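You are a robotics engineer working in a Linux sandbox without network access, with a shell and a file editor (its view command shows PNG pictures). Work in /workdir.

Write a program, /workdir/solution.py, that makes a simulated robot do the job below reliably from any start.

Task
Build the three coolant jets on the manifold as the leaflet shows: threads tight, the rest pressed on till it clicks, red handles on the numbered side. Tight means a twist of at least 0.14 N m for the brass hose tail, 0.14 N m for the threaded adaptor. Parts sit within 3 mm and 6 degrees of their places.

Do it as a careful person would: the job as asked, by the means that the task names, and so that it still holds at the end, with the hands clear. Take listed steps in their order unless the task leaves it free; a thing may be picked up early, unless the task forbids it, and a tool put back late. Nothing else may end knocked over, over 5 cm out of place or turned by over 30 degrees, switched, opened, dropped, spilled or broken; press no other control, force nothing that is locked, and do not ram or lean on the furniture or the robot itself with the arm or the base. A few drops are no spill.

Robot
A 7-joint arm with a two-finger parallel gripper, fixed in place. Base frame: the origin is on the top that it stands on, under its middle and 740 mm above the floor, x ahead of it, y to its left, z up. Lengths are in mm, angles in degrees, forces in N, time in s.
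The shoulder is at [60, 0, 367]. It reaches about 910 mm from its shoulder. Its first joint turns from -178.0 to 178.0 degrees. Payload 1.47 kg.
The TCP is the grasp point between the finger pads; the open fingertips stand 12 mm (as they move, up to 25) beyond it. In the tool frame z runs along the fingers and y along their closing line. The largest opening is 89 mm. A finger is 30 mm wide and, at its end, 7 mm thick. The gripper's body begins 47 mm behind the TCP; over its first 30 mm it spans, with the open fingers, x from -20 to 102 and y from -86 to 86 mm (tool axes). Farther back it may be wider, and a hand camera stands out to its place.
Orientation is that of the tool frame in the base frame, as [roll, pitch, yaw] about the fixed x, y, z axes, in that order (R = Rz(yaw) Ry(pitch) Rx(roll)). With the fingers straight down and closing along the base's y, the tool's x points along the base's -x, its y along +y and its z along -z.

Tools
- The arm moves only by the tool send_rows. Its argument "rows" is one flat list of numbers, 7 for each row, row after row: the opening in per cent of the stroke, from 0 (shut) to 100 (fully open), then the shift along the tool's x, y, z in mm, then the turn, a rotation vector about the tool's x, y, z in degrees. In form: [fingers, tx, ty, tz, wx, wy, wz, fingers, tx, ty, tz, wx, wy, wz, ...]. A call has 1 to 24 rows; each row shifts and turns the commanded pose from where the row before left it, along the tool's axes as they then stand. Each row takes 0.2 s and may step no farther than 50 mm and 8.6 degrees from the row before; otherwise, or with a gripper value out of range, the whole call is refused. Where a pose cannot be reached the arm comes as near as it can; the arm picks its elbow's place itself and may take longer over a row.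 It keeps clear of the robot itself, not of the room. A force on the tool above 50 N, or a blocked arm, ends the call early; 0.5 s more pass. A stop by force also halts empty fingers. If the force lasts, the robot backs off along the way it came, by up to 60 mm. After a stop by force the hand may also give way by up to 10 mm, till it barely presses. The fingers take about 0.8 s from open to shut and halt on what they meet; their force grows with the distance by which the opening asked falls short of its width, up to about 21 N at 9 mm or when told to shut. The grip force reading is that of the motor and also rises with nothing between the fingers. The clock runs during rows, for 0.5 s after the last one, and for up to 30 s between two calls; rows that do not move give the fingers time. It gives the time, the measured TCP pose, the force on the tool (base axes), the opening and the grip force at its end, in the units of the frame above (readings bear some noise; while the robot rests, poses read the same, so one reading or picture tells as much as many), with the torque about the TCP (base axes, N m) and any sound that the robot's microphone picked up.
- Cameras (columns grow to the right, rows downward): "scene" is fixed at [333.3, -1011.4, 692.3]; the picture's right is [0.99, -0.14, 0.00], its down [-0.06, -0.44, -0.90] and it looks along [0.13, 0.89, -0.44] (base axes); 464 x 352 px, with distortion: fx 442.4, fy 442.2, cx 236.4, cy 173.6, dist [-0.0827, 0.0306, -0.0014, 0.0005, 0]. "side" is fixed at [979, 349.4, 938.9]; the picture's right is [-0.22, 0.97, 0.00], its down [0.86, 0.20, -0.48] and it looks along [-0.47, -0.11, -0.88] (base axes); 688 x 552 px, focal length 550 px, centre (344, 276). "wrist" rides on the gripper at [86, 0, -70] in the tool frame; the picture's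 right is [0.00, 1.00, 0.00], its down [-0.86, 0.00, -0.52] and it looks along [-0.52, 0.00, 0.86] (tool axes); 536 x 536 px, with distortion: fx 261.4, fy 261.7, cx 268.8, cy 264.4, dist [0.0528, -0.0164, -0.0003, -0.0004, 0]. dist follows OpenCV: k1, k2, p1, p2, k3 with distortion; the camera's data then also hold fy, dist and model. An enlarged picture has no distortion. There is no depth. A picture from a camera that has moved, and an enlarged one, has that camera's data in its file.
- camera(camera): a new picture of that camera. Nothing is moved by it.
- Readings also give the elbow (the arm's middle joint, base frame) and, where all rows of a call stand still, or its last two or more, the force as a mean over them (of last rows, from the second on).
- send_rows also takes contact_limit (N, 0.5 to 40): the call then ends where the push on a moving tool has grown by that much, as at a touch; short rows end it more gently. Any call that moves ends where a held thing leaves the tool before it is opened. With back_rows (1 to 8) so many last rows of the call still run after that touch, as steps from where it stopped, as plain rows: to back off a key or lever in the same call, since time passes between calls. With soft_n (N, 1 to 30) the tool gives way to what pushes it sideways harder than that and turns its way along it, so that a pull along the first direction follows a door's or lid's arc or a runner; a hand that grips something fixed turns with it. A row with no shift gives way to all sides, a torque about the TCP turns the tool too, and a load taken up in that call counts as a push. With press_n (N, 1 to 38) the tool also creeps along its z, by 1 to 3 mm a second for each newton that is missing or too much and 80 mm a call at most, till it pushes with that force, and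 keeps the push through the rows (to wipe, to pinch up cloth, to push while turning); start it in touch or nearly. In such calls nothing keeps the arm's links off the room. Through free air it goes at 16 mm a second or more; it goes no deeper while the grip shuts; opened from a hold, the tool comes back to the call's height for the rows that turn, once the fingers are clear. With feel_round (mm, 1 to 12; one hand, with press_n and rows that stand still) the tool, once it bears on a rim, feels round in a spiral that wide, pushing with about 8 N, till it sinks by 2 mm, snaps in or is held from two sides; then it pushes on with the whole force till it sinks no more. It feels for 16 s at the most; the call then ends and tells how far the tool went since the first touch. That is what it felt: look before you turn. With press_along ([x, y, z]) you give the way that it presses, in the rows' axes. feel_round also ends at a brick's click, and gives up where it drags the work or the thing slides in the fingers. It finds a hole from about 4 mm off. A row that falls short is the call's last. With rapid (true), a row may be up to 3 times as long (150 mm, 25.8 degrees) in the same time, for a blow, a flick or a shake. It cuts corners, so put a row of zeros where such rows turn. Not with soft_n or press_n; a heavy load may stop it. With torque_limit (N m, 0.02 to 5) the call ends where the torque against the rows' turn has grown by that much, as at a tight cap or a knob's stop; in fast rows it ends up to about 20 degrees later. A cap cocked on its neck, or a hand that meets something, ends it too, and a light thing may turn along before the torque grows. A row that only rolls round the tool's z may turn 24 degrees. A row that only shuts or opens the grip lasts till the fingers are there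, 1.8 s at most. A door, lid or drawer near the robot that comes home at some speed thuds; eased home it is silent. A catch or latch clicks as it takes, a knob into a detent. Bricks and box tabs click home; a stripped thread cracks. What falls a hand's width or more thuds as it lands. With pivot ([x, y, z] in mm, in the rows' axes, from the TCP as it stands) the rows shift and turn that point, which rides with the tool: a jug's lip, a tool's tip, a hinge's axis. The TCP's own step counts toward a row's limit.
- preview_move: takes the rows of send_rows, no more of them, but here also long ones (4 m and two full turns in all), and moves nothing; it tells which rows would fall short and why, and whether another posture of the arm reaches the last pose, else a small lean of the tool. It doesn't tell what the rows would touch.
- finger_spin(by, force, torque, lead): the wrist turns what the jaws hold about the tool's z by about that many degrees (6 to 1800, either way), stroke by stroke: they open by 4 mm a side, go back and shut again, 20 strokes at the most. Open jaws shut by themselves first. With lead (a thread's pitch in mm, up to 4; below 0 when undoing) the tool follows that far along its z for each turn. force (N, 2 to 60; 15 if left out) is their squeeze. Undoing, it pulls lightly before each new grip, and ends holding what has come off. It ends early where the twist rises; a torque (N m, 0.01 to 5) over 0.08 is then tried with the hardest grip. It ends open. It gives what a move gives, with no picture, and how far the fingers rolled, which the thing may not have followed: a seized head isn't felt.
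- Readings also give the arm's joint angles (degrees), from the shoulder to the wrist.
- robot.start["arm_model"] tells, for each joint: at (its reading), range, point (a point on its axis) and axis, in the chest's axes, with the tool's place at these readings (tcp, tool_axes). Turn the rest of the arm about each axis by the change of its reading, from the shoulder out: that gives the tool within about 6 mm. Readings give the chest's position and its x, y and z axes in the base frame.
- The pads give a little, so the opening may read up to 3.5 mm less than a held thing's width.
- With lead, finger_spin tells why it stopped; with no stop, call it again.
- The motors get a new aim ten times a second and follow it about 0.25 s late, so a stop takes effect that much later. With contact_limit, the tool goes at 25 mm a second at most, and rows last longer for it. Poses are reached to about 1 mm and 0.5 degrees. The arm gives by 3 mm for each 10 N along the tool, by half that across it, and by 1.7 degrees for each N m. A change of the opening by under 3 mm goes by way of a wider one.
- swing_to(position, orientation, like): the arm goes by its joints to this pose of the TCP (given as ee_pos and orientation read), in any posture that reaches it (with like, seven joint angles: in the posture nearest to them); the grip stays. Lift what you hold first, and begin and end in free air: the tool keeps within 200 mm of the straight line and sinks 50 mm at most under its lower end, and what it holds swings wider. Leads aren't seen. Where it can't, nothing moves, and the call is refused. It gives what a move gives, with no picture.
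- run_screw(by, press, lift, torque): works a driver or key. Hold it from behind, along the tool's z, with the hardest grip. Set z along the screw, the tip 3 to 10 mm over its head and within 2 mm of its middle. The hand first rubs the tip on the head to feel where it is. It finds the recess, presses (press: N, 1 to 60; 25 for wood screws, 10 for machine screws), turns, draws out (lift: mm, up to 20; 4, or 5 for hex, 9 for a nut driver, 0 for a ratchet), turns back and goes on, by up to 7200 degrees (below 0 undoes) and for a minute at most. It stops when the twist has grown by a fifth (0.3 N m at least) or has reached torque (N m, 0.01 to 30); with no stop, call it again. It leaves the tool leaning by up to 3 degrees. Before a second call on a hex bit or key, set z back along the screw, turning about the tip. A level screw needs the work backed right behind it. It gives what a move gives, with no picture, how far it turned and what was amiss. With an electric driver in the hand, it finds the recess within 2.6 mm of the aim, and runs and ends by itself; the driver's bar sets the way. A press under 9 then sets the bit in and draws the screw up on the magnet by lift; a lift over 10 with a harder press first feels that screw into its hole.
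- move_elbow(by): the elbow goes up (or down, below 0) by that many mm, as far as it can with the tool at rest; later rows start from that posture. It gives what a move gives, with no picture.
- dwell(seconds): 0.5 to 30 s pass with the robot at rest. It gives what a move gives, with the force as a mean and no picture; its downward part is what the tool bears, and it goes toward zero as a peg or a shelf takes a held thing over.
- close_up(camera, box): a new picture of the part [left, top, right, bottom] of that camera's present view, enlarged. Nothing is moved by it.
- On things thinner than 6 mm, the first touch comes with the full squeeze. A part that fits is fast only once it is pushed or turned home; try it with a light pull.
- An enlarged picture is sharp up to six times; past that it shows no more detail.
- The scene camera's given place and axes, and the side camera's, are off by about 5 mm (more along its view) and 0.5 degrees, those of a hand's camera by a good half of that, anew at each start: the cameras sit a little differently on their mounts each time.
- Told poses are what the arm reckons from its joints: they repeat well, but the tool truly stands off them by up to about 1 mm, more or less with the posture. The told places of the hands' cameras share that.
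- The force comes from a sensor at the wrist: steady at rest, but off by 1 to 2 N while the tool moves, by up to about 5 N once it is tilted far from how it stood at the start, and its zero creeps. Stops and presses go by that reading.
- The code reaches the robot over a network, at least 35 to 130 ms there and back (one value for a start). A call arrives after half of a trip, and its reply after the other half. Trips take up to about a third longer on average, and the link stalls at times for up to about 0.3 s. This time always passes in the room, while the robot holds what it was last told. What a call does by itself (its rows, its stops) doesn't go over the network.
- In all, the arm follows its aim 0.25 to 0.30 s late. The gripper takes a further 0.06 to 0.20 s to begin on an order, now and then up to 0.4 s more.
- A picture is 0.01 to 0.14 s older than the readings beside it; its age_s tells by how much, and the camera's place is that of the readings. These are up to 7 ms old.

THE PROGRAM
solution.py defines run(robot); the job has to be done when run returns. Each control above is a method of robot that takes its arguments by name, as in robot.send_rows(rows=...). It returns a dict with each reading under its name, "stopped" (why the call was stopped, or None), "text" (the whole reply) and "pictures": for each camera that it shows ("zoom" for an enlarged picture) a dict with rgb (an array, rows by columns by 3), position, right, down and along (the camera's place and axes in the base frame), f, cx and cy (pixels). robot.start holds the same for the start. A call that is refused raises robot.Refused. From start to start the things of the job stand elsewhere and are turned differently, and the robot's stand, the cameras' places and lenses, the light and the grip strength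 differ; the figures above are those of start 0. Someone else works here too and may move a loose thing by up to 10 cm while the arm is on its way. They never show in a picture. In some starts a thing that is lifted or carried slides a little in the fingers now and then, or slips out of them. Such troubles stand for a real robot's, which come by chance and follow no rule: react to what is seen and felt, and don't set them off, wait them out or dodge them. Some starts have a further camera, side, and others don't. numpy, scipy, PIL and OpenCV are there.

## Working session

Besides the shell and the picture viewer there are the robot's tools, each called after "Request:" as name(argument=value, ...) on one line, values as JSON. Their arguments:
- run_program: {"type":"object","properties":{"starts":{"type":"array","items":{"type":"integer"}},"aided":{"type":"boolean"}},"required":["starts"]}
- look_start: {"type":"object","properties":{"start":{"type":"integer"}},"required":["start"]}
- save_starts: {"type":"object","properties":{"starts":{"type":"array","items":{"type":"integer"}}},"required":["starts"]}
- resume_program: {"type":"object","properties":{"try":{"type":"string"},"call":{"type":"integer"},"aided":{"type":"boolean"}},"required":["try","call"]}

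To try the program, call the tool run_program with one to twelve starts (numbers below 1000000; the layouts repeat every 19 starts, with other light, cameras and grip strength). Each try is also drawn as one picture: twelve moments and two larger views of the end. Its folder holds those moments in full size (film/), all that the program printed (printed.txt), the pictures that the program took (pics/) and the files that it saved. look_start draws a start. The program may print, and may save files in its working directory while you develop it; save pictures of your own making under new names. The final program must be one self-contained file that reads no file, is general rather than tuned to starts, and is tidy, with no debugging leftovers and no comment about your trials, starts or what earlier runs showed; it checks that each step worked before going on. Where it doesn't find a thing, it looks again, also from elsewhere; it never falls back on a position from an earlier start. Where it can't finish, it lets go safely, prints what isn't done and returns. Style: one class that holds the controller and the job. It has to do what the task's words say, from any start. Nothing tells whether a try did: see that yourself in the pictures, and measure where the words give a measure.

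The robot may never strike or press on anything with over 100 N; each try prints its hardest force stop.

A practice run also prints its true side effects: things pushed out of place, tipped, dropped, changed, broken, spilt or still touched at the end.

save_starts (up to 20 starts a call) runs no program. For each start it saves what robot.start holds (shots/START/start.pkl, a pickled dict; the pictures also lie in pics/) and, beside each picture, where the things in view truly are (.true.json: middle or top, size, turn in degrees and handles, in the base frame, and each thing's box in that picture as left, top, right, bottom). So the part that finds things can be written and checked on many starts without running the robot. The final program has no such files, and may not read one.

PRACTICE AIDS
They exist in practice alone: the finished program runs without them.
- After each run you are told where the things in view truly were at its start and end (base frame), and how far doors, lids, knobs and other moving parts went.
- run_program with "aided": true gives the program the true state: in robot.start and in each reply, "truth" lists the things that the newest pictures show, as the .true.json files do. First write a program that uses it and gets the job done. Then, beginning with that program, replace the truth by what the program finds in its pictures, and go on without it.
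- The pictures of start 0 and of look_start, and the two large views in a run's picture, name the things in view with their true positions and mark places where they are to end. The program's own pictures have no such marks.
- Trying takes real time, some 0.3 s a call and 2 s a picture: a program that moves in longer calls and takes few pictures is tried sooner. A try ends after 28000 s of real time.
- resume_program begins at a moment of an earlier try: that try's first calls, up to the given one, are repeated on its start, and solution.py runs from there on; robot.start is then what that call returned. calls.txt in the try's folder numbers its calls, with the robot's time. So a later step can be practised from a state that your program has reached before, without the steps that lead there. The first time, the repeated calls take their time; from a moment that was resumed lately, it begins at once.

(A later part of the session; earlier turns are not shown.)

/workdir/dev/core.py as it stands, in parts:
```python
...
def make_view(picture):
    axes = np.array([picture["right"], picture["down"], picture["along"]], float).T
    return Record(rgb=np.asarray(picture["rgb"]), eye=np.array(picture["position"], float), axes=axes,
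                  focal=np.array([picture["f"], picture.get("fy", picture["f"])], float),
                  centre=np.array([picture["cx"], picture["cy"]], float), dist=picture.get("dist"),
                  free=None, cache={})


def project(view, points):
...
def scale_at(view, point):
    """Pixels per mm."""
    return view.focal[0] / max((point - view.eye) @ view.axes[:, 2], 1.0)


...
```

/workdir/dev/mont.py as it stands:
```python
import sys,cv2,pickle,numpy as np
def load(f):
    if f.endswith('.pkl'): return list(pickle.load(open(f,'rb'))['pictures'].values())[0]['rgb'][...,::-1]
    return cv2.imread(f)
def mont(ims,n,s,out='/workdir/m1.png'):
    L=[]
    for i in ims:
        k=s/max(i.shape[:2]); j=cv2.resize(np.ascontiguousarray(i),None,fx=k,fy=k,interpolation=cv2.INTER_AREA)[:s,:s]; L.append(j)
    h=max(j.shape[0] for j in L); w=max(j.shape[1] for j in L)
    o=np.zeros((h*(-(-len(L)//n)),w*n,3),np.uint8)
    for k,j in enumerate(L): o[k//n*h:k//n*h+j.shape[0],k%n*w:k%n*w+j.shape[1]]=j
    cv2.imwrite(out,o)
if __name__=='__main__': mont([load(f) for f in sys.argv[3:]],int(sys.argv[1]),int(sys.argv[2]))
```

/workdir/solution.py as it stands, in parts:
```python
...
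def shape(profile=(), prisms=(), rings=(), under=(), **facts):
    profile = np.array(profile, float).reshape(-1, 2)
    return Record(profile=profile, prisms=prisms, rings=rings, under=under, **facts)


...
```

Request:
run_program(starts=[446,447,448,449,450,451,452,453,454,455,456,457], aided=false)

```text
start 446: the program ran to its end; ended at 1001 s after 554 calls; force stops 0; side effects: none; picture: runs/051_start446/film.png
truly, at the start (base frame, mm): brass hose tail middle [371.0, -385.0, 23.0], turned 110.0 degrees; threaded adaptor middle [689.0, -173.0, 18.0], turned -29.0 degrees; threaded adaptor middle [304.0, -370.0, 18.0], turned 50.0 degrees; threaded adaptor middle [324.0, -113.0, 18.0], turned -30.0 degrees; coolant valve middle [450.0, -381.0, 25.0], turned 79.0 degrees; coolant valve middle [79.0, -285.0, 25.0], turned -64.0 degrees; coolant valve middle [244.0, -229.0, 25.0], turned -72.0 degrees; long grey hose piece middle [245.0, -286.0, 26.0], turned -56.0 degrees; long grey hose piece middle [175.0, -100.0, 26.0], turned 43.0 degrees; long grey hose piece middle [102.0, -357.0, 26.0], turned -64.0 degrees; short green hose piece middle [521.0, -147.0, 16.0], turned 66.0 degrees; short green hose piece middle [409.0, -119.0, 16.0], turned -51.0 degrees; short green hose piece middle [705.0, -274.0, 16.0], turned 24.0 degrees; yellow nozzle middle [606.0, -101.0, 19.0], turned -154.0 degrees; yellow nozzle middle [518.0, -384.0, 19.0], turned 109.0 degrees; yellow nozzle middle [641.0, -351.0, 19.0], turned -168.0 degrees
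truly, at the end (base frame, mm): brass hose tail middle [340.0, -200.0, 49.0], turned -171.0 degrees; threaded adaptor middle [480.0, -200.0, 44.0], turned 8.0 degrees; threaded adaptor middle [550.0, -200.0, 44.0], turned 128.0 degrees; threaded adaptor middle [410.0, -200.0, 44.0], turned 71.0 degrees; coolant valve middle [480.0, -205.0, 76.0], turned 0.0 degrees; coolant valve middle [550.0, -205.0, 76.0], turned -2.0 degrees; coolant valve middle [410.0, -204.0, 76.0], turned 0.0 degrees; long grey hose piece middle [410.0, -200.0, 116.0], turned -101.0 degrees; long grey hose piece middle [480.0, -200.0, 116.0], turned -32.0 degrees; long grey hose piece middle [550.0, -200.0, 116.0], turned -64.0 degrees; short green hose piece middle [480.0, -200.0, 147.0], turned 66.0 degrees; short green hose piece middle [410.0, -200.0, 147.0], turned 162.0 degrees; short green hose piece middle [550.0, -200.0, 147.0], turned -36.0 degrees; yellow nozzle middle [480.0, -200.0, 171.0], turned 129.0 degrees; yellow nozzle middle [410.0, -200.0, 170.0], turned 63.0 degrees; yellow nozzle middle [550.0, -200.0, 171.0], turned 130.0 degrees
Trying again, as a short green hose piece is no longer where it was.
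The three jets are built.

start 447: the program ran to its end; ended at 1143 s after 642 calls; force stops 0; side effects: none; picture: runs/051_start447/film.png
truly, at the start (base frame, mm): brass hose tail middle [563.0, -361.0, 23.0], turned 134.0 degrees; threaded adaptor middle [746.0, -243.0, 18.0], turned 155.0 degrees; threaded adaptor middle [266.0, -163.0, 18.0], turned -93.0 degrees; threaded adaptor middle [611.0, -101.0, 18.0], turned 90.0 degrees; coolant valve middle [284.0, -361.0, 25.0], turned -163.0 degrees; coolant valve middle [184.0, -174.0, 25.0], turned -133.0 degrees; coolant valve middle [224.0, -296.0, 25.0], turned 100.0 degrees; long grey hose piece middle [481.0, -369.0, 26.0], turned 126.0 degrees; long grey hose piece middle [286.0, -262.0, 26.0], turned -13.0 degrees; long grey hose piece middle [62.0, -227.0, 26.0], turned -9.0 degrees; short green hose piece middle [474.0, -80.0, 16.0], turned -160.0 degrees; short green hose piece middle [724.0, -329.0, 16.0], turned 135.0 degrees; short green hose piece middle [527.0, -105.0, 16.0], turned 79.0 degrees; yellow nozzle middle [400.0, -124.0, 19.0], turned 125.0 degrees; yellow nozzle middle [776.0, -327.0, 19.0], turned 35.0 degrees; yellow nozzle middle [797.0, -263.0, 19.0], turned -156.0 degrees
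truly, at the end (base frame, mm): brass hose tail middle [340.0, -200.0, 49.0], turned -171.0 degrees; threaded adaptor middle [550.0, -200.0, 44.0], turned -172.0 degrees; threaded adaptor middle [410.0, -200.0, 44.0], turned -50.0 degrees; threaded adaptor middle [480.0, -200.0, 44.0], turned 130.0 degrees; coolant valve middle [410.0, -204.0, 76.0], turned 0.0 degrees; coolant valve middle [550.0, -205.0, 76.0], turned 1.0 degrees; coolant valve middle [480.0, -205.0, 76.0], turned 0.0 degrees; long grey hose piece middle [480.0, -200.0, 116.0], turned 81.0 degrees; long grey hose piece middle [410.0, -200.0, 116.0], turned -43.0 degrees; long grey hose piece middle [550.0, -200.0, 116.0], turned 99.0 degrees; short green hose piece middle [410.0, -200.0, 147.0], turned 125.0 degrees; short green hose piece middle [550.0, -200.0, 147.0], turned 55.0 degrees; short green hose piece middle [480.0, -200.0, 147.0], turned 4.0 degrees; yellow nozzle middle [410.0, -200.0, 171.0], turned 171.0 degrees; yellow nozzle middle [480.0, -200.0, 171.0], turned -29.0 degrees; yellow nozzle middle [550.0, -200.0, 171.0], turned 112.0 degrees
The three jets are built.

start 448: the program ran to its end; ended at 1162 s after 630 calls; force stops 0; side effects: none; picture: runs/051_start448/film.png
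truly, at the start (base frame, mm): brass hose tail middle [213.0, -190.0, 23.0], turned 122.0 degrees; threaded adaptor middle [687.0, -225.0, 18.0], turned -22.0 degrees; threaded adaptor middle [806.0, -138.0, 18.0], turned -110.0 degrees; threaded adaptor middle [645.0, -165.0, 18.0], turned -94.0 degrees; coolant valve middle [418.0, -280.0, 25.0], turned -42.0 degrees; coolant valve middle [60.0, -142.0, 25.0], turned 94.0 degrees; coolant valve middle [257.0, -253.0, 25.0], turned -7.0 degrees; long grey hose piece middle [237.0, -57.0, 26.0], turned 95.0 degrees; long grey hose piece middle [520.0, -44.0, 26.0], turned -119.0 degrees; long grey hose piece middle [349.0, 9.0, 26.0], turned 80.0 degrees; short green hose piece middle [493.0, 16.0, 16.0], turned -33.0 degrees; short green hose piece middle [636.0, -68.0, 16.0], turned -150.0 degrees; short green hose piece middle [713.0, -132.0, 16.0], turned 147.0 degrees; yellow nozzle middle [575.0, -2.0, 19.0], turned -92.0 degrees; yellow nozzle middle [722.0, -13.0, 19.0], turned -59.0 degrees; yellow nozzle middle [843.0, -238.0, 19.0], turned 44.0 degrees
truly, at the end (base frame, mm): brass hose tail middle [340.0, -100.0, 49.0], turned 142.0 degrees; threaded adaptor middle [480.0, -100.0, 44.0], turned -27.0 degrees; threaded adaptor middle [550.0, -100.0, 44.0], turned -37.0 degrees; threaded adaptor middle [410.0, -100.0, 44.0], turned 23.0 degrees; coolant valve middle [410.0, -104.0, 76.0], turned 0.0 degrees; coolant valve middle [550.0, -105.0, 76.0], turned 0.0 degrees; coolant valve middle [480.0, -105.0, 76.0], turned 0.0 degrees; long grey hose piece middle [550.0, -100.0, 116.0], turned 56.0 degrees; long grey hose piece middle [410.0, -100.0, 116.0], turned 76.0 degrees; long grey hose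 piece middle [480.0, -100.0, 116.0], turned -10.0 degrees; short green hose piece middle [410.0, -100.0, 147.0], turned -124.0 degrees; short green hose piece middle [480.0, -100.0, 147.0], turned 135.0 degrees; short green hose piece middle [550.0, -100.0, 147.0], turned 72.0 degrees; yellow nozzle middle [410.0, -100.0, 171.0], turned 178.0 degrees; yellow nozzle middle [480.0, -100.0, 172.0], turned -149.0 degrees; yellow nozzle middle [550.0, -100.0, 170.0], turned -57.0 degrees
The three jets are built.

start 449: the program ran to its end; ended at 1178 s after 657 calls; force stops 0; side effects: none; picture: runs/051_start449/film.png
truly, at the start (base frame, mm): brass hose tail middle [518.0, 160.0, 23.0], turned 59.0 degrees; threaded adaptor middle [598.0, 241.0, 18.0], turned -107.0 degrees; threaded adaptor middle [470.0, 284.0, 24.0], turned -133.0 degrees; threaded adaptor middle [246.0, 35.0, 18.0], turned -176.0 degrees; coolant valve middle [157.0, 109.0, 25.0], turned -33.0 degrees; coolant valve middle [303.0, -45.0, 25.0], turned 125.0 degrees; coolant valve middle [201.0, 182.0, 25.0], turned 111.0 degrees; long grey hose piece middle [150.0, -140.0, 26.0], turned -17.0 degrees; long grey hose piece middle [216.0, -62.0, 26.0], turned 31.0 degrees; long grey hose piece middle [341.0, -7.0, 26.0], turned -71.0 degrees; short green hose piece middle [534.0, 258.0, 16.0], turned -46.0 degrees; short green hose piece middle [420.0, 523.0, 16.0], turned 20.0 degrees; short green hose piece middle [717.0, 391.0, 16.0], turned -12.0 degrees; yellow nozzle middle [619.0, 331.0, 19.0], turned -71.0 degrees; yellow nozzle middle [445.0, 46.0, 19.0], turned 65.0 degrees; yellow nozzle middle [529.0, 348.0, 19.0], turned -145.0 degrees
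truly, at the end (base frame, mm): brass hose tail middle [276.0, 134.0, 49.0], turned -169.0 degrees; threaded adaptor middle [424.0, 283.0, 44.0], turned 13.0 degrees; threaded adaptor middle [375.0, 233.0, 44.0], turned -46.0 degrees; threaded adaptor middle [325.0, 184.0, 44.0], turned -105.0 degrees; coolant valve middle [378.0, 230.0, 76.0], turned 45.0 degrees; coolant valve middle [427.0, 280.0, 76.0], turned 46.0 degrees; coolant valve middle [328.0, 181.0, 76.0], turned 46.0 degrees; long grey hose piece middle [424.0, 283.0, 116.0], turned -9.0 degrees; long grey hose piece middle [375.0, 233.0, 116.0], turned 11.0 degrees; long grey hose piece middle [325.0, 184.0, 116.0], turned -116.0 degrees; short green hose piece middle [325.0, 184.0, 147.0], turned -120.0 degrees; short green hose piece middle [375.0, 233.0, 147.0], turned -70.0 degrees; short green hose piece middle [424.0, 283.0, 147.0], turned -91.0 degrees; yellow nozzle middle [424.0, 283.0, 171.0], turned -147.0 degrees; yellow nozzle middle [325.0, 184.0, 171.0], turned 5.0 degrees; yellow nozzle middle [375.0, 233.0, 172.0], turned 139.0 degrees
The three jets are built.

start 450: the program ran to its end; ended at 1152 s after 624 calls; force stops 0; side effects: none; picture: runs/051_start450/film.png
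truly, at the start (base frame, mm): brass hose tail middle [75.0, -287.0, 23.0], turned 81.0 degrees; threaded adaptor middle [123.0, -358.0, 18.0], turned 61.0 degrees; threaded adaptor middle [96.0, -427.0, 18.0], turned 42.0 degrees; threaded adaptor middle [113.0, -219.0, 18.0], turned -2.0 degrees; coolant valve middle [355.0, -709.0, 25.0], turned 174.0 degrees; coolant valve middle [236.0, -567.0, 25.0], turned 134.0 degrees; coolant valve middle [192.0, -674.0, 25.0], turned -138.0 degrees; long grey hose piece middle [306.0, -212.0, 26.0], turned 11.0 degrees; long grey hose piece middle [164.0, -590.0, 26.0], turned 86.0 degrees; long grey hose piece middle [373.0, -526.0, 26.0], turned 37.0 degrees; short green hose piece middle [169.0, -56.0, 16.0], turned -28.0 degrees; short green hose piece middle [263.0, -93.0, 16.0], turned 22.0 degrees; short green hose piece middle [389.0, -131.0, 16.0], turned -97.0 degrees; yellow nozzle middle [153.0, 45.0, 19.0], turned -142.0 degrees; yellow nozzle middle [334.0, -89.0, 19.0], turned -79.0 degrees; yellow nozzle middle [236.0, -21.0, 19.0], turned 34.0 degrees
truly, at the end (base frame, mm): brass hose tail middle [200.0, -460.0, 49.0], turned 148.0 degrees; threaded adaptor middle [200.0, -390.0, 44.0], turned 149.0 degrees; threaded adaptor middle [200.0, -250.0, 44.0], turned 146.0 degrees; threaded adaptor middle [200.0, -320.0, 44.0], turned 88.0 degrees; coolant valve middle [204.0, -250.0, 76.0], turned 91.0 degrees; coolant valve middle [204.0, -390.0, 76.0], turned 91.0 degrees; coolant valve middle [204.0, -320.0, 76.0], turned 91.0 degrees; long grey hose piece middle [200.0, -320.0, 116.0], turned 40.0 degrees; long grey hose piece middle [200.0, -390.0, 116.0], turned 161.0 degrees; long grey hose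 piece middle [200.0, -250.0, 116.0], turned 98.0 degrees; short green hose piece middle [200.0, -320.0, 147.0], turned 3.0 degrees; short green hose piece middle [200.0, -390.0, 147.0], turned 39.0 degrees; short green hose piece middle [200.0, -250.0, 147.0], turned -81.0 degrees; yellow nozzle middle [200.0, -250.0, 171.0], turned -154.0 degrees; yellow nozzle middle [200.0, -390.0, 172.0], turned -49.0 degrees; yellow nozzle middle [200.0, -320.0, 172.0], turned 51.0 degrees
The three jets are built.

start 451: the program ran to its end; ended at 1255 s after 644 calls; force stops 0; side effects: none; picture: runs/051_start451/film.png
truly, at the start (base frame, mm): brass hose tail middle [253.0, -147.0, 23.0], turned 119.0 degrees; threaded adaptor middle [275.0, -310.0, 18.0], turned 104.0 degrees; threaded adaptor middle [653.0, -339.0, 18.0], turned 4.0 degrees; threaded adaptor middle [188.0, -299.0, 18.0], turned 124.0 degrees; coolant valve middle [151.0, -208.0, 25.0], turned 173.0 degrees; coolant valve middle [435.0, -104.0, 25.0], turned -68.0 degrees; coolant valve middle [49.0, -214.0, 25.0], turned -68.0 degrees; long grey hose piece middle [328.0, -152.0, 26.0], turned 76.0 degrees; long grey hose piece middle [255.0, -371.0, 26.0], turned -142.0 degrees; long grey hose piece middle [105.0, -284.0, 26.0], turned -38.0 degrees; short green hose piece middle [784.0, -125.0, 16.0], turned 89.0 degrees; short green hose piece middle [523.0, -369.0, 16.0], turned 153.0 degrees; short green hose piece middle [721.0, -250.0, 16.0], turned 159.0 degrees; yellow nozzle middle [383.0, -88.0, 19.0], turned -77.0 degrees; yellow nozzle middle [757.0, -190.0, 19.0], turned -129.0 degrees; yellow nozzle middle [627.0, -107.0, 19.0], turned 83.0 degrees
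truly, at the end (base frame, mm): brass hose tail middle [340.0, -200.0, 49.0], turned 129.0 degrees; threaded adaptor middle [410.0, -200.0, 44.0], turned -110.0 degrees; threaded adaptor middle [480.0, -200.0, 44.0], turned 69.0 degrees; threaded adaptor middle [550.0, -200.0, 44.0], turned -112.0 degrees; coolant valve middle [480.0, -205.0, 76.0], turned -2.0 degrees; coolant valve middle [410.0, -204.0, 76.0], turned -1.0 degrees; coolant valve middle [550.0, -205.0, 76.0], turned -1.0 degrees; long grey hose piece middle [410.0, -200.0, 116.0], turned 65.0 degrees; long grey hose piece middle [480.0, -200.0, 116.0], turned -172.0 degrees; long grey hose piece middle [550.0, -200.0, 116.0], turned -38.0 degrees; short green hose piece middle [550.0, -200.0, 147.0], turned 8.0 degrees; short green hose piece middle [410.0, -200.0, 147.0], turned 108.0 degrees; short green hose piece middle [480.0, -200.0, 147.0], turned 99.0 degrees; yellow nozzle middle [410.0, -200.0, 171.0], turned -152.0 degrees; yellow nozzle middle [550.0, -200.0, 171.0], turned 154.0 degrees; yellow nozzle middle [480.0, -200.0, 170.0], turned 8.0 degrees
The three jets are built.

start 452: the program ran to its end; ended at 1112 s after 623 calls; force stops 0; side effects: none; picture: runs/051_start452/film.png
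truly, at the start (base frame, mm): brass hose tail middle [169.0, -255.0, 23.0], turned 34.0 degrees; threaded adaptor middle [525.0, -134.0, 24.0], turned -111.0 degrees; threaded adaptor middle [492.0, 7.0, 18.0], turned -164.0 degrees; threaded adaptor middle [738.0, -164.0, 18.0], turned -178.0 degrees; coolant valve middle [413.0, 17.0, 25.0], turned -106.0 degrees; coolant valve middle [341.0, -11.0, 25.0], turned -99.0 degrees; coolant valve middle [193.0, -198.0, 25.0], turned -53.0 degrees; long grey hose piece middle [280.0, -236.0, 26.0], turned 139.0 degrees; long grey hose piece middle [184.0, -111.0, 26.0], turned 1.0 degrees; long grey hose piece middle [491.0, -261.0, 26.0], turned -155.0 degrees; short green hose piece middle [681.0, -183.0, 16.0], turned -79.0 degrees; short green hose piece middle [582.0, -277.0, 16.0], turned -71.0 degrees; short green hose piece middle [685.0, -241.0, 16.0], turned -105.0 degrees; yellow nozzle middle [834.0, -248.0, 19.0], turned -109.0 degrees; yellow nozzle middle [686.0, -105.0, 19.0], turned 25.0 degrees; yellow nozzle middle [819.0, 50.0, 19.0], turned 4.0 degrees
truly, at the end (base frame, mm): brass hose tail middle [340.0, -100.0, 49.0], turned 142.0 degrees; threaded adaptor middle [480.0, -100.0, 44.0], turned 22.0 degrees; threaded adaptor middle [410.0, -100.0, 44.0], turned -99.0 degrees; threaded adaptor middle [550.0, -100.0, 44.0], turned -98.0 degrees; coolant valve middle [480.0, -105.0, 76.0], turned 1.0 degrees; coolant valve middle [410.0, -104.0, 76.0], turned 1.0 degrees; coolant valve middle [550.0, -105.0, 76.0], turned 0.0 degrees; long grey hose piece middle [480.0, -100.0, 116.0], turned 94.0 degrees; long grey hose piece middle [550.0, -100.0, 116.0], turned -55.0 degrees; long grey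 hose piece middle [410.0, -100.0, 116.0], turned 145.0 degrees; short green hose piece middle [480.0, -100.0, 147.0], turned -138.0 degrees; short green hose piece middle [410.0, -100.0, 147.0], turned -131.0 degrees; short green hose piece middle [550.0, -100.0, 147.0], turned -165.0 degrees; yellow nozzle middle [550.0, -100.0, 171.0], turned -138.0 degrees; yellow nozzle middle [410.0, -100.0, 171.0], turned -51.0 degrees; yellow nozzle middle [480.0, -100.0, 170.0], turned -82.0 degrees
The three jets are built.

start 453: the program ran to its end; ended at 1335 s after 648 calls; force stops 0; side effects: none; picture: runs/051_start453/film.png
truly, at the start (base frame, mm): brass hose tail middle [463.0, -83.0, 23.0], turned 109.0 degrees; threaded adaptor middle [385.0, -131.0, 18.0], turned 113.0 degrees; threaded adaptor middle [661.0, -285.0, 18.0], turned 107.0 degrees; threaded adaptor middle [249.0, -197.0, 18.0], turned -31.0 degrees; coolant valve middle [535.0, -383.0, 25.0], turned 68.0 degrees; coolant valve middle [163.0, -197.0, 25.0], turned -65.0 degrees; coolant valve middle [41.0, -313.0, 25.0], turned 113.0 degrees; long grey hose piece middle [549.0, -99.0, 26.0], turned -99.0 degrees; long grey hose piece middle [301.0, -362.0, 26.0], turned 154.0 degrees; long grey hose piece middle [64.0, -218.0, 26.0], turned -165.0 degrees; short green hose piece middle [419.0, -360.0, 16.0], turned -71.0 degrees; short green hose piece middle [605.0, -141.0, 16.0], turned -53.0 degrees; short green hose piece middle [701.0, -363.0, 16.0], turned 26.0 degrees; yellow nozzle middle [699.0, -119.0, 19.0], turned 94.0 degrees; yellow nozzle middle [754.0, -352.0, 19.0], turned -39.0 degrees; yellow nozzle middle [815.0, -82.0, 19.0], turned 18.0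 degrees
truly, at the end (base frame, mm): brass hose tail middle [340.0, -200.0, 49.0], turned -170.0 degrees; threaded adaptor middle [410.0, -200.0, 44.0], turned -111.0 degrees; threaded adaptor middle [480.0, -200.0, 44.0], turned -168.0 degrees; threaded adaptor middle [550.0, -200.0, 44.0], turned 11.0 degrees; coolant valve middle [410.0, -204.0, 76.0], turned 2.0 degrees; coolant valve middle [480.0, -204.0, 76.0], turned 0.0 degrees; coolant valve middle [550.0, -204.0, 76.0], turned 1.0 degrees; long grey hose piece middle [410.0, -200.0, 116.0], turned -173.0 degrees; long grey hose piece middle [480.0, -200.0, 116.0], turned 124.0 degrees; long grey hose piece middle [550.0, -200.0, 116.0], turned -164.0 degrees; short green hose piece middle [410.0, -200.0, 147.0], turned -100.0 degrees; short green hose piece middle [480.0, -200.0, 147.0], turned -53.0 degrees; short green hose piece middle [550.0, -200.0, 147.0], turned -55.0 degrees; yellow nozzle middle [410.0, -200.0, 172.0], turned 18.0 degrees; yellow nozzle middle [480.0, -200.0, 171.0], turned -103.0 degrees; yellow nozzle middle [550.0, -200.0, 171.0], turned -62.0 degrees
Trying again, as the fingers did not close on the long grey hose piece.
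Trying again, as a long grey hose piece is no longer where it was.
The three jets are built.

start 454: the program ran to its end; ended at 1312 s after 714 calls; force stops 0; side effects: none; picture: runs/051_start454/film.png
truly, at the start (base frame, mm): brass hose tail middle [343.0, -183.0, 23.0], turned 84.0 degrees; threaded adaptor middle [728.0, -72.0, 18.0], turned -4.0 degrees; threaded adaptor middle [498.0, -182.0, 18.0], turned 106.0 degrees; threaded adaptor middle [405.0, -172.0, 18.0], turned 40.0 degrees; coolant valve middle [272.0, -167.0, 25.0], turned -80.0 degrees; coolant valve middle [207.0, -91.0, 25.0], turned -55.0 degrees; coolant valve middle [191.0, 120.0, 25.0], turned 7.0 degrees; long grey hose piece middle [215.0, 16.0, 26.0], turned -42.0 degrees; long grey hose piece middle [271.0, -25.0, 26.0], turned -157.0 degrees; long grey hose piece middle [129.0, -174.0, 26.0], turned -16.0 degrees; short green hose piece middle [776.0, -175.0, 16.0], turned -102.0 degrees; short green hose piece middle [506.0, 99.0, 16.0], turned -81.0 degrees; short green hose piece middle [821.0, 34.0, 16.0], turned -2.0 degrees; yellow nozzle middle [649.0, -52.0, 19.0], turned 152.0 degrees; yellow nozzle middle [647.0, 3.0, 19.0], turned 161.0 degrees; yellow nozzle middle [649.0, -108.0, 19.0], turned 43.0 degrees
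truly, at the end (base frame, mm): brass hose tail middle [340.0, 0.0, 49.0], turned 157.0 degrees; threaded adaptor middle [550.0, 0.0, 44.0], turned 37.0 degrees; threaded adaptor middle [480.0, 0.0, 44.0], turned -143.0 degrees; threaded adaptor middle [410.0, 0.0, 44.0], turned 93.0 degrees; coolant valve middle [410.0, -4.0, 76.0], turned 1.0 degrees; coolant valve middle [480.0, -5.0, 76.0], turned -1.0 degrees; coolant valve middle [550.0, -5.0, 76.0], turned 0.0 degrees; long grey hose piece middle [480.0, 0.0, 116.0], turned -95.0 degrees; long grey hose piece middle [410.0, 0.0, 116.0], turned 134.0 degrees; long grey hose piece middle [550.0, 0.0, 116.0], turned -38.0 degrees; short green hose piece middle [550.0, 0.0, 147.0], turned -171.0 degrees; short green hose piece middle [410.0, 0.0, 147.0], turned 174.0 degrees; short green hose piece middle [480.0, 0.0, 147.0], turned -86.0 degrees; yellow nozzle middle [480.0, 0.0, 172.0], turned 107.0 degrees; yellow nozzle middle [410.0, 0.0, 171.0], turned 128.0 degrees; yellow nozzle middle [550.0, 0.0, 171.0], turned -155.0 degrees
Trying again, as the yellow nozzle slipped out of the fingers.
The three jets are built.

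start 455: the program ran to its end; ended at 1484 s after 746 calls; force stops 0; side effects: none; picture: runs/051_start455/film.png
truly, at the start (base frame, mm): brass hose tail middle [303.0, 233.0, 23.0], turned -19.0 degrees; threaded adaptor middle [346.0, 198.0, 18.0], turned -132.0 degrees; threaded adaptor middle [671.0, 224.0, 18.0], turned 160.0 degrees; threaded adaptor middle [778.0, 417.0, 18.0], turned -178.0 degrees; coolant valve middle [413.0, -13.0, 25.0], turned -161.0 degrees; coolant valve middle [210.0, 107.0, 25.0], turned 68.0 degrees; coolant valve middle [183.0, -161.0, 25.0], turned -149.0 degrees; long grey hose piece middle [326.0, -10.0, 26.0], turned 82.0 degrees; long grey hose piece middle [201.0, 0.0, 26.0], turned 113.0 degrees; long grey hose piece middle [252.0, 154.0, 26.0], turned -160.0 degrees; short green hose piece middle [631.0, 578.0, 16.0], turned -153.0 degrees; short green hose piece middle [634.0, 188.0, 16.0], turned 76.0 degrees; short green hose piece middle [572.0, 104.0, 16.0], turned -132.0 degrees; yellow nozzle middle [551.0, 496.0, 19.0], turned -50.0 degrees; yellow nozzle middle [578.0, 360.0, 19.0], turned 11.0 degrees; yellow nozzle middle [637.0, 274.0, 19.0], turned 51.0 degrees
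truly, at the end (base frame, mm): brass hose tail middle [346.0, 134.0, 49.0], turned 66.0 degrees; threaded adaptor middle [396.0, 184.0, 44.0], turned 9.0 degrees; threaded adaptor middle [445.0, 233.0, 44.0], turned -173.0 degrees; threaded adaptor middle [495.0, 283.0, 44.0], turned -114.0 degrees; coolant valve middle [399.0, 181.0, 76.0], turned 45.0 degrees; coolant valve middle [449.0, 230.0, 76.0], turned 45.0 degrees; coolant valve middle [498.0, 280.0, 76.0], turned 45.0 degrees; long grey hose piece middle [445.0, 233.0, 116.0], turned 37.0 degrees; long grey hose piece middle [495.0, 283.0, 116.0], turned 70.0 degrees; long grey hose piece middle [396.0, 184.0, 116.0], turned -172.0 degrees; short green hose piece middle [495.0, 283.0, 147.0], turned 84.0 degrees; short green hose piece middle [445.0, 233.0, 147.0], turned 16.0 degrees; short green hose piece middle [396.0, 184.0, 147.0], turned -177.0 degrees; yellow nozzle middle [495.0, 283.0, 171.0], turned 139.0 degrees; yellow nozzle middle [396.0, 184.0, 171.0], turned -64.0 degrees; yellow nozzle middle [445.0, 233.0, 170.0], turned -9.0 degrees
Trying again, as a threaded adaptor is no longer where it was.
Trying again, as a long grey hose piece is no longer where it was.
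Trying again, as the coolant valve slipped out of the fingers.
Trying again, as the yellow nozzle slipped out of the fingers.
The three jets are built.

start 456: the program ran to its end; ended at 1245 s after 661 calls; force stops 0; side effects: none; picture: runs/051_start456/film.png
truly, at the start (base frame, mm): brass hose tail middle [272.0, 298.0, 23.0], turned -43.0 degrees; threaded adaptor middle [488.0, 112.0, 18.0], turned 27.0 degrees; threaded adaptor middle [224.0, -17.0, 18.0], turned 42.0 degrees; threaded adaptor middle [722.0, 423.0, 18.0], turned -60.0 degrees; coolant valve middle [372.0, 303.0, 25.0], turned 23.0 degrees; coolant valve middle [243.0, 76.0, 25.0], turned 172.0 degrees; coolant valve middle [357.0, 38.0, 25.0], turned 20.0 degrees; long grey hose piece middle [248.0, 228.0, 26.0], turned -33.0 degrees; long grey hose piece middle [164.0, -104.0, 26.0], turned -154.0 degrees; long grey hose piece middle [282.0, 21.0, 26.0], turned -132.0 degrees; short green hose piece middle [564.0, 328.0, 16.0], turned 102.0 degrees; short green hose piece middle [585.0, 448.0, 16.0], turned -13.0 degrees; short green hose piece middle [547.0, 551.0, 16.0], turned 122.0 degrees; yellow nozzle middle [506.0, 402.0, 19.0], turned 159.0 degrees; yellow nozzle middle [646.0, 463.0, 19.0], turned -15.0 degrees; yellow nozzle middle [671.0, 292.0, 19.0], turned 113.0 degrees
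truly, at the end (base frame, mm): brass hose tail middle [311.0, 170.0, 49.0], turned 14.0 degrees; threaded adaptor middle [361.0, 219.0, 44.0], turned 135.0 degrees; threaded adaptor middle [410.0, 269.0, 44.0], turned 132.0 degrees; threaded adaptor middle [460.0, 318.0, 44.0], turned 15.0 degrees; coolant valve middle [364.0, 216.0, 76.0], turned 45.0 degrees; coolant valve middle [463.0, 315.0, 76.0], turned 45.0 degrees; coolant valve middle [413.0, 266.0, 76.0], turned 45.0 degrees; long grey hose piece middle [361.0, 219.0, 116.0], turned -108.0 degrees; long grey hose piece middle [460.0, 318.0, 116.0], turned 174.0 degrees; long grey hose piece middle [410.0, 269.0, 116.0], turned 173.0 degrees; short green hose piece middle [361.0, 219.0, 147.0], turned 27.0 degrees; short green hose piece middle [410.0, 269.0, 147.0], turned -87.0 degrees; short green hose piece middle [460.0, 318.0, 147.0], turned 33.0 degrees; yellow nozzle middle [361.0, 219.0, 171.0], turned 84.0 degrees; yellow nozzle middle [460.0, 318.0, 170.0], turned -114.0 degrees; yellow nozzle middle [410.0, 269.0, 170.0], turned 53.0 degrees
The three jets are built.

start 457: the program ran to its end; ended at 1148 s after 589 calls; force stops 0; side effects: none; picture: runs/051_start457/film.png
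truly, at the start (base frame, mm): brass hose tail middle [337.0, -35.0, 23.0], turned 7.0 degrees; threaded adaptor middle [604.0, 75.0, 18.0], turned 88.0 degrees; threaded adaptor middle [341.0, 76.0, 24.0], turned 0.0 degrees; threaded adaptor middle [706.0, 326.0, 18.0], turned -155.0 degrees; coolant valve middle [371.0, 260.0, 25.0], turned -90.0 degrees; coolant valve middle [261.0, 33.0, 25.0], turned 167.0 degrees; coolant valve middle [228.0, -179.0, 25.0], turned -124.0 degrees; long grey hose piece middle [382.0, 25.0, 26.0], turned -51.0 degrees; long grey hose piece middle [390.0, -58.0, 26.0], turned -69.0 degrees; long grey hose piece middle [439.0, -20.0, 26.0], turned -83.0 degrees; short green hose piece middle [653.0, 282.0, 16.0], turned 22.0 degrees; short green hose piece middle [411.0, 215.0, 16.0], turned 166.0 degrees; short green hose piece middle [492.0, 381.0, 16.0], turned 18.0 degrees; yellow nozzle middle [632.0, 205.0, 19.0], turned -168.0 degrees; yellow nozzle middle [755.0, 228.0, 19.0], turned 12.0 degrees; yellow nozzle middle [556.0, 450.0, 19.0], turned 88.0 degrees
truly, at the end (base frame, mm): brass hose tail middle [382.0, 99.0, 49.0], turned 122.0 degrees; threaded adaptor middle [481.0, 198.0, 44.0], turned 124.0 degrees; threaded adaptor middle [431.0, 148.0, 44.0], turned 63.0 degrees; threaded adaptor middle [530.0, 247.0, 44.0], turned -119.0 degrees; coolant valve middle [434.0, 145.0, 76.0], turned 44.0 degrees; coolant valve middle [484.0, 195.0, 76.0], turned 44.0 degrees; coolant valve middle [533.0, 244.0, 76.0], turned 46.0 degrees; long grey hose piece middle [431.0, 148.0, 116.0], turned -66.0 degrees; long grey hose piece middle [530.0, 247.0, 116.0], turned -99.0 degrees; long grey hose piece middle [481.0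, 198.0, 116.0], turned -127.0 degrees; short green hose piece middle [530.0, 247.0, 147.0], turned -39.0 degrees; short green hose piece middle [431.0, 148.0, 147.0], turned 166.0 degrees; short green hose piece middle [481.0, 198.0, 147.0], turned -56.0 degrees; yellow nozzle middle [431.0, 149.0, 171.0], turned 117.0 degrees; yellow nozzle middle [530.0, 248.0, 172.0], turned -47.0 degrees; yellow nozzle middle [481.0, 198.0, 171.0], turned 13.0 degrees
The three jets are built.
```

```bash
cd /workdir; ls runs/051_start446/film | tr '\n' ' '; python3 - <<'E'
import sys,glob,cv2; sys.path.insert(0,'/workdir/dev')
from mont import mont
ims=[]
for d in sorted(glob.glob('/workdir/runs/051_*')):
    im=cv2.imread(d+'/film.png'); h,w=im.shape[:2]
    ims.append(im)
print(im.shape)
E
cmp solution.py dev/pure_v4.py && echo same; grep -nE "open\(|pickle|truth|/workdir|#" solution.py | cut -c1-130
```

```text
00_0s.png 01_26s.png 02_70s.png 03_150s.png 04_209s.png 05_270s.png 06_336s.png 07_418s.png 08_518s.png 09_677s.png 10_836s.png 11_1001s.png (1000, 1280, 3)
same
47:# Geometry
100:# Shapes: a turned profile of (z, radius), prisms of (corners, z from, z to), rings of (x, z, radius) on top and under
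130:# A part's grip is the height of the fingertips over its foot, its lean one from which it rights itself.
222:# Pictures
406:# Parts in pictures
589:# The arm and what is in its way
855:    # Moving
963:    # Planning ways
1128:    # Looking
1187:    # Finding the manifold and the fixed things
1304:    # Keeping track of the loose parts
1437:    # Picking up and putting down
1690:    # Building
```

View /workdir/runs/051_start455/film.png

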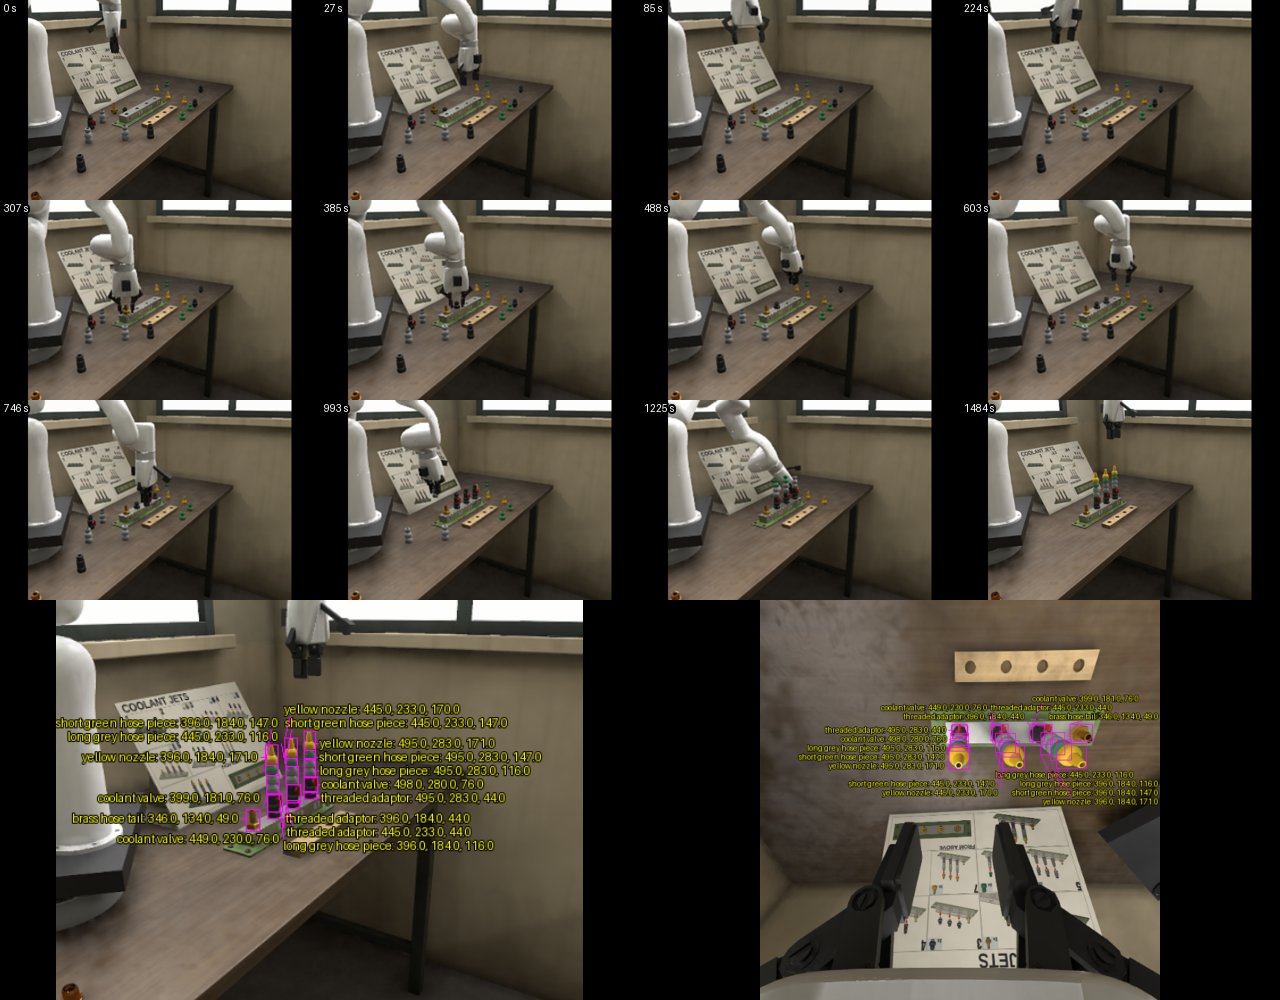

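```bash
cd /workdir; python3 - <<'E'
import sys,glob,cv2,json,numpy as np; sys.path.insert(0,'/workdir/dev')
from mont import mont
from core import *
M={446:(445,-200),447:(445,-200),448:(445,-100),449:(350,208),450:(200,-355),451:(445,-200),452:(445,-100),453:(445,-200),454:(445,0),455:(420,208),456:(385,244),457:(456,173)}
ims=[]
for d in sorted(glob.glob('/workdir/runs/051_*')):
    n=int(d[-3:]); im=cv2.imread(sorted(glob.glob(d+'/film/*.png'))[-1])
    j=json.load(open(d+'/pics/000_scene.json')); j['rgb']=im; v=make_view(j)
    k=im.shape[1]/cv2.imread(d+'/pics/000_scene.png').shape[1]
    c=np.array([*M[n],110.]); p=project(v,c)*k; h=int(scale_at(v,c)*k*175)
    pad=cv2.copyMakeBorder(im,200,200,200,200,0); x,y=(p+200).astype(int)
    o=cv2.resize(pad[y-h:y+h,x-h:x+h],(370,370),interpolation=cv2.INTER_CUBIC); cv2.putText(o,str(n),(4,20),0,.7,(0,255,255),2); ims.append(o)
mont(ims,4,370)
E
```

```text
(no output)
```

View /workdir/m1.png

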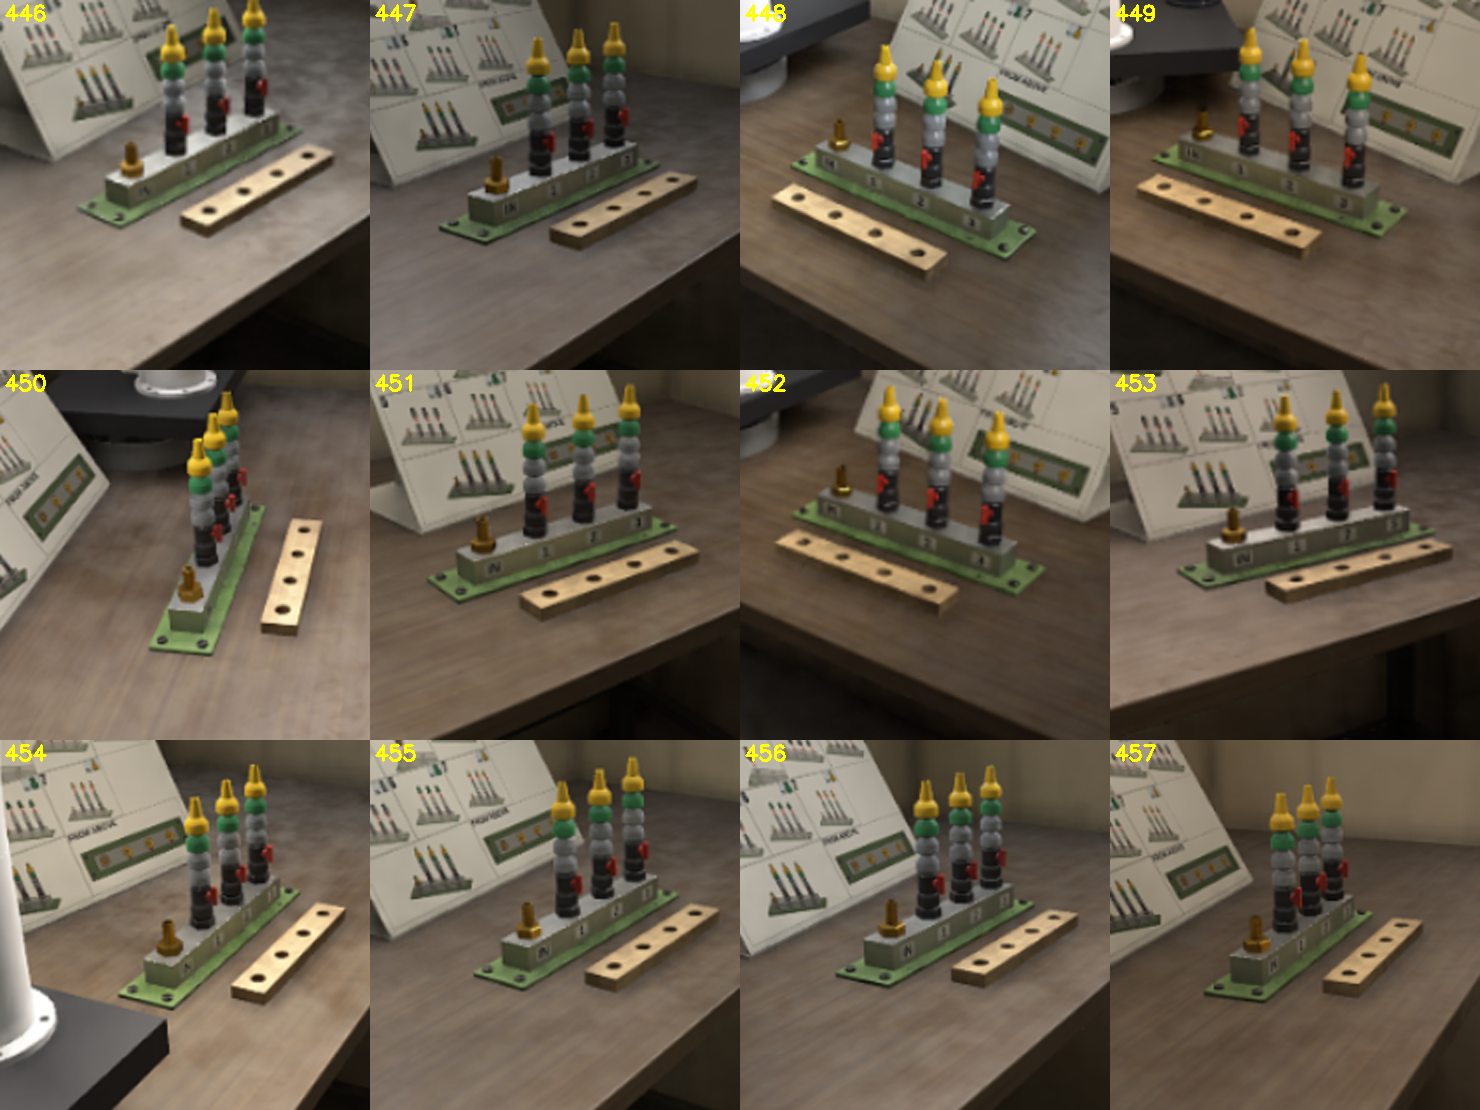

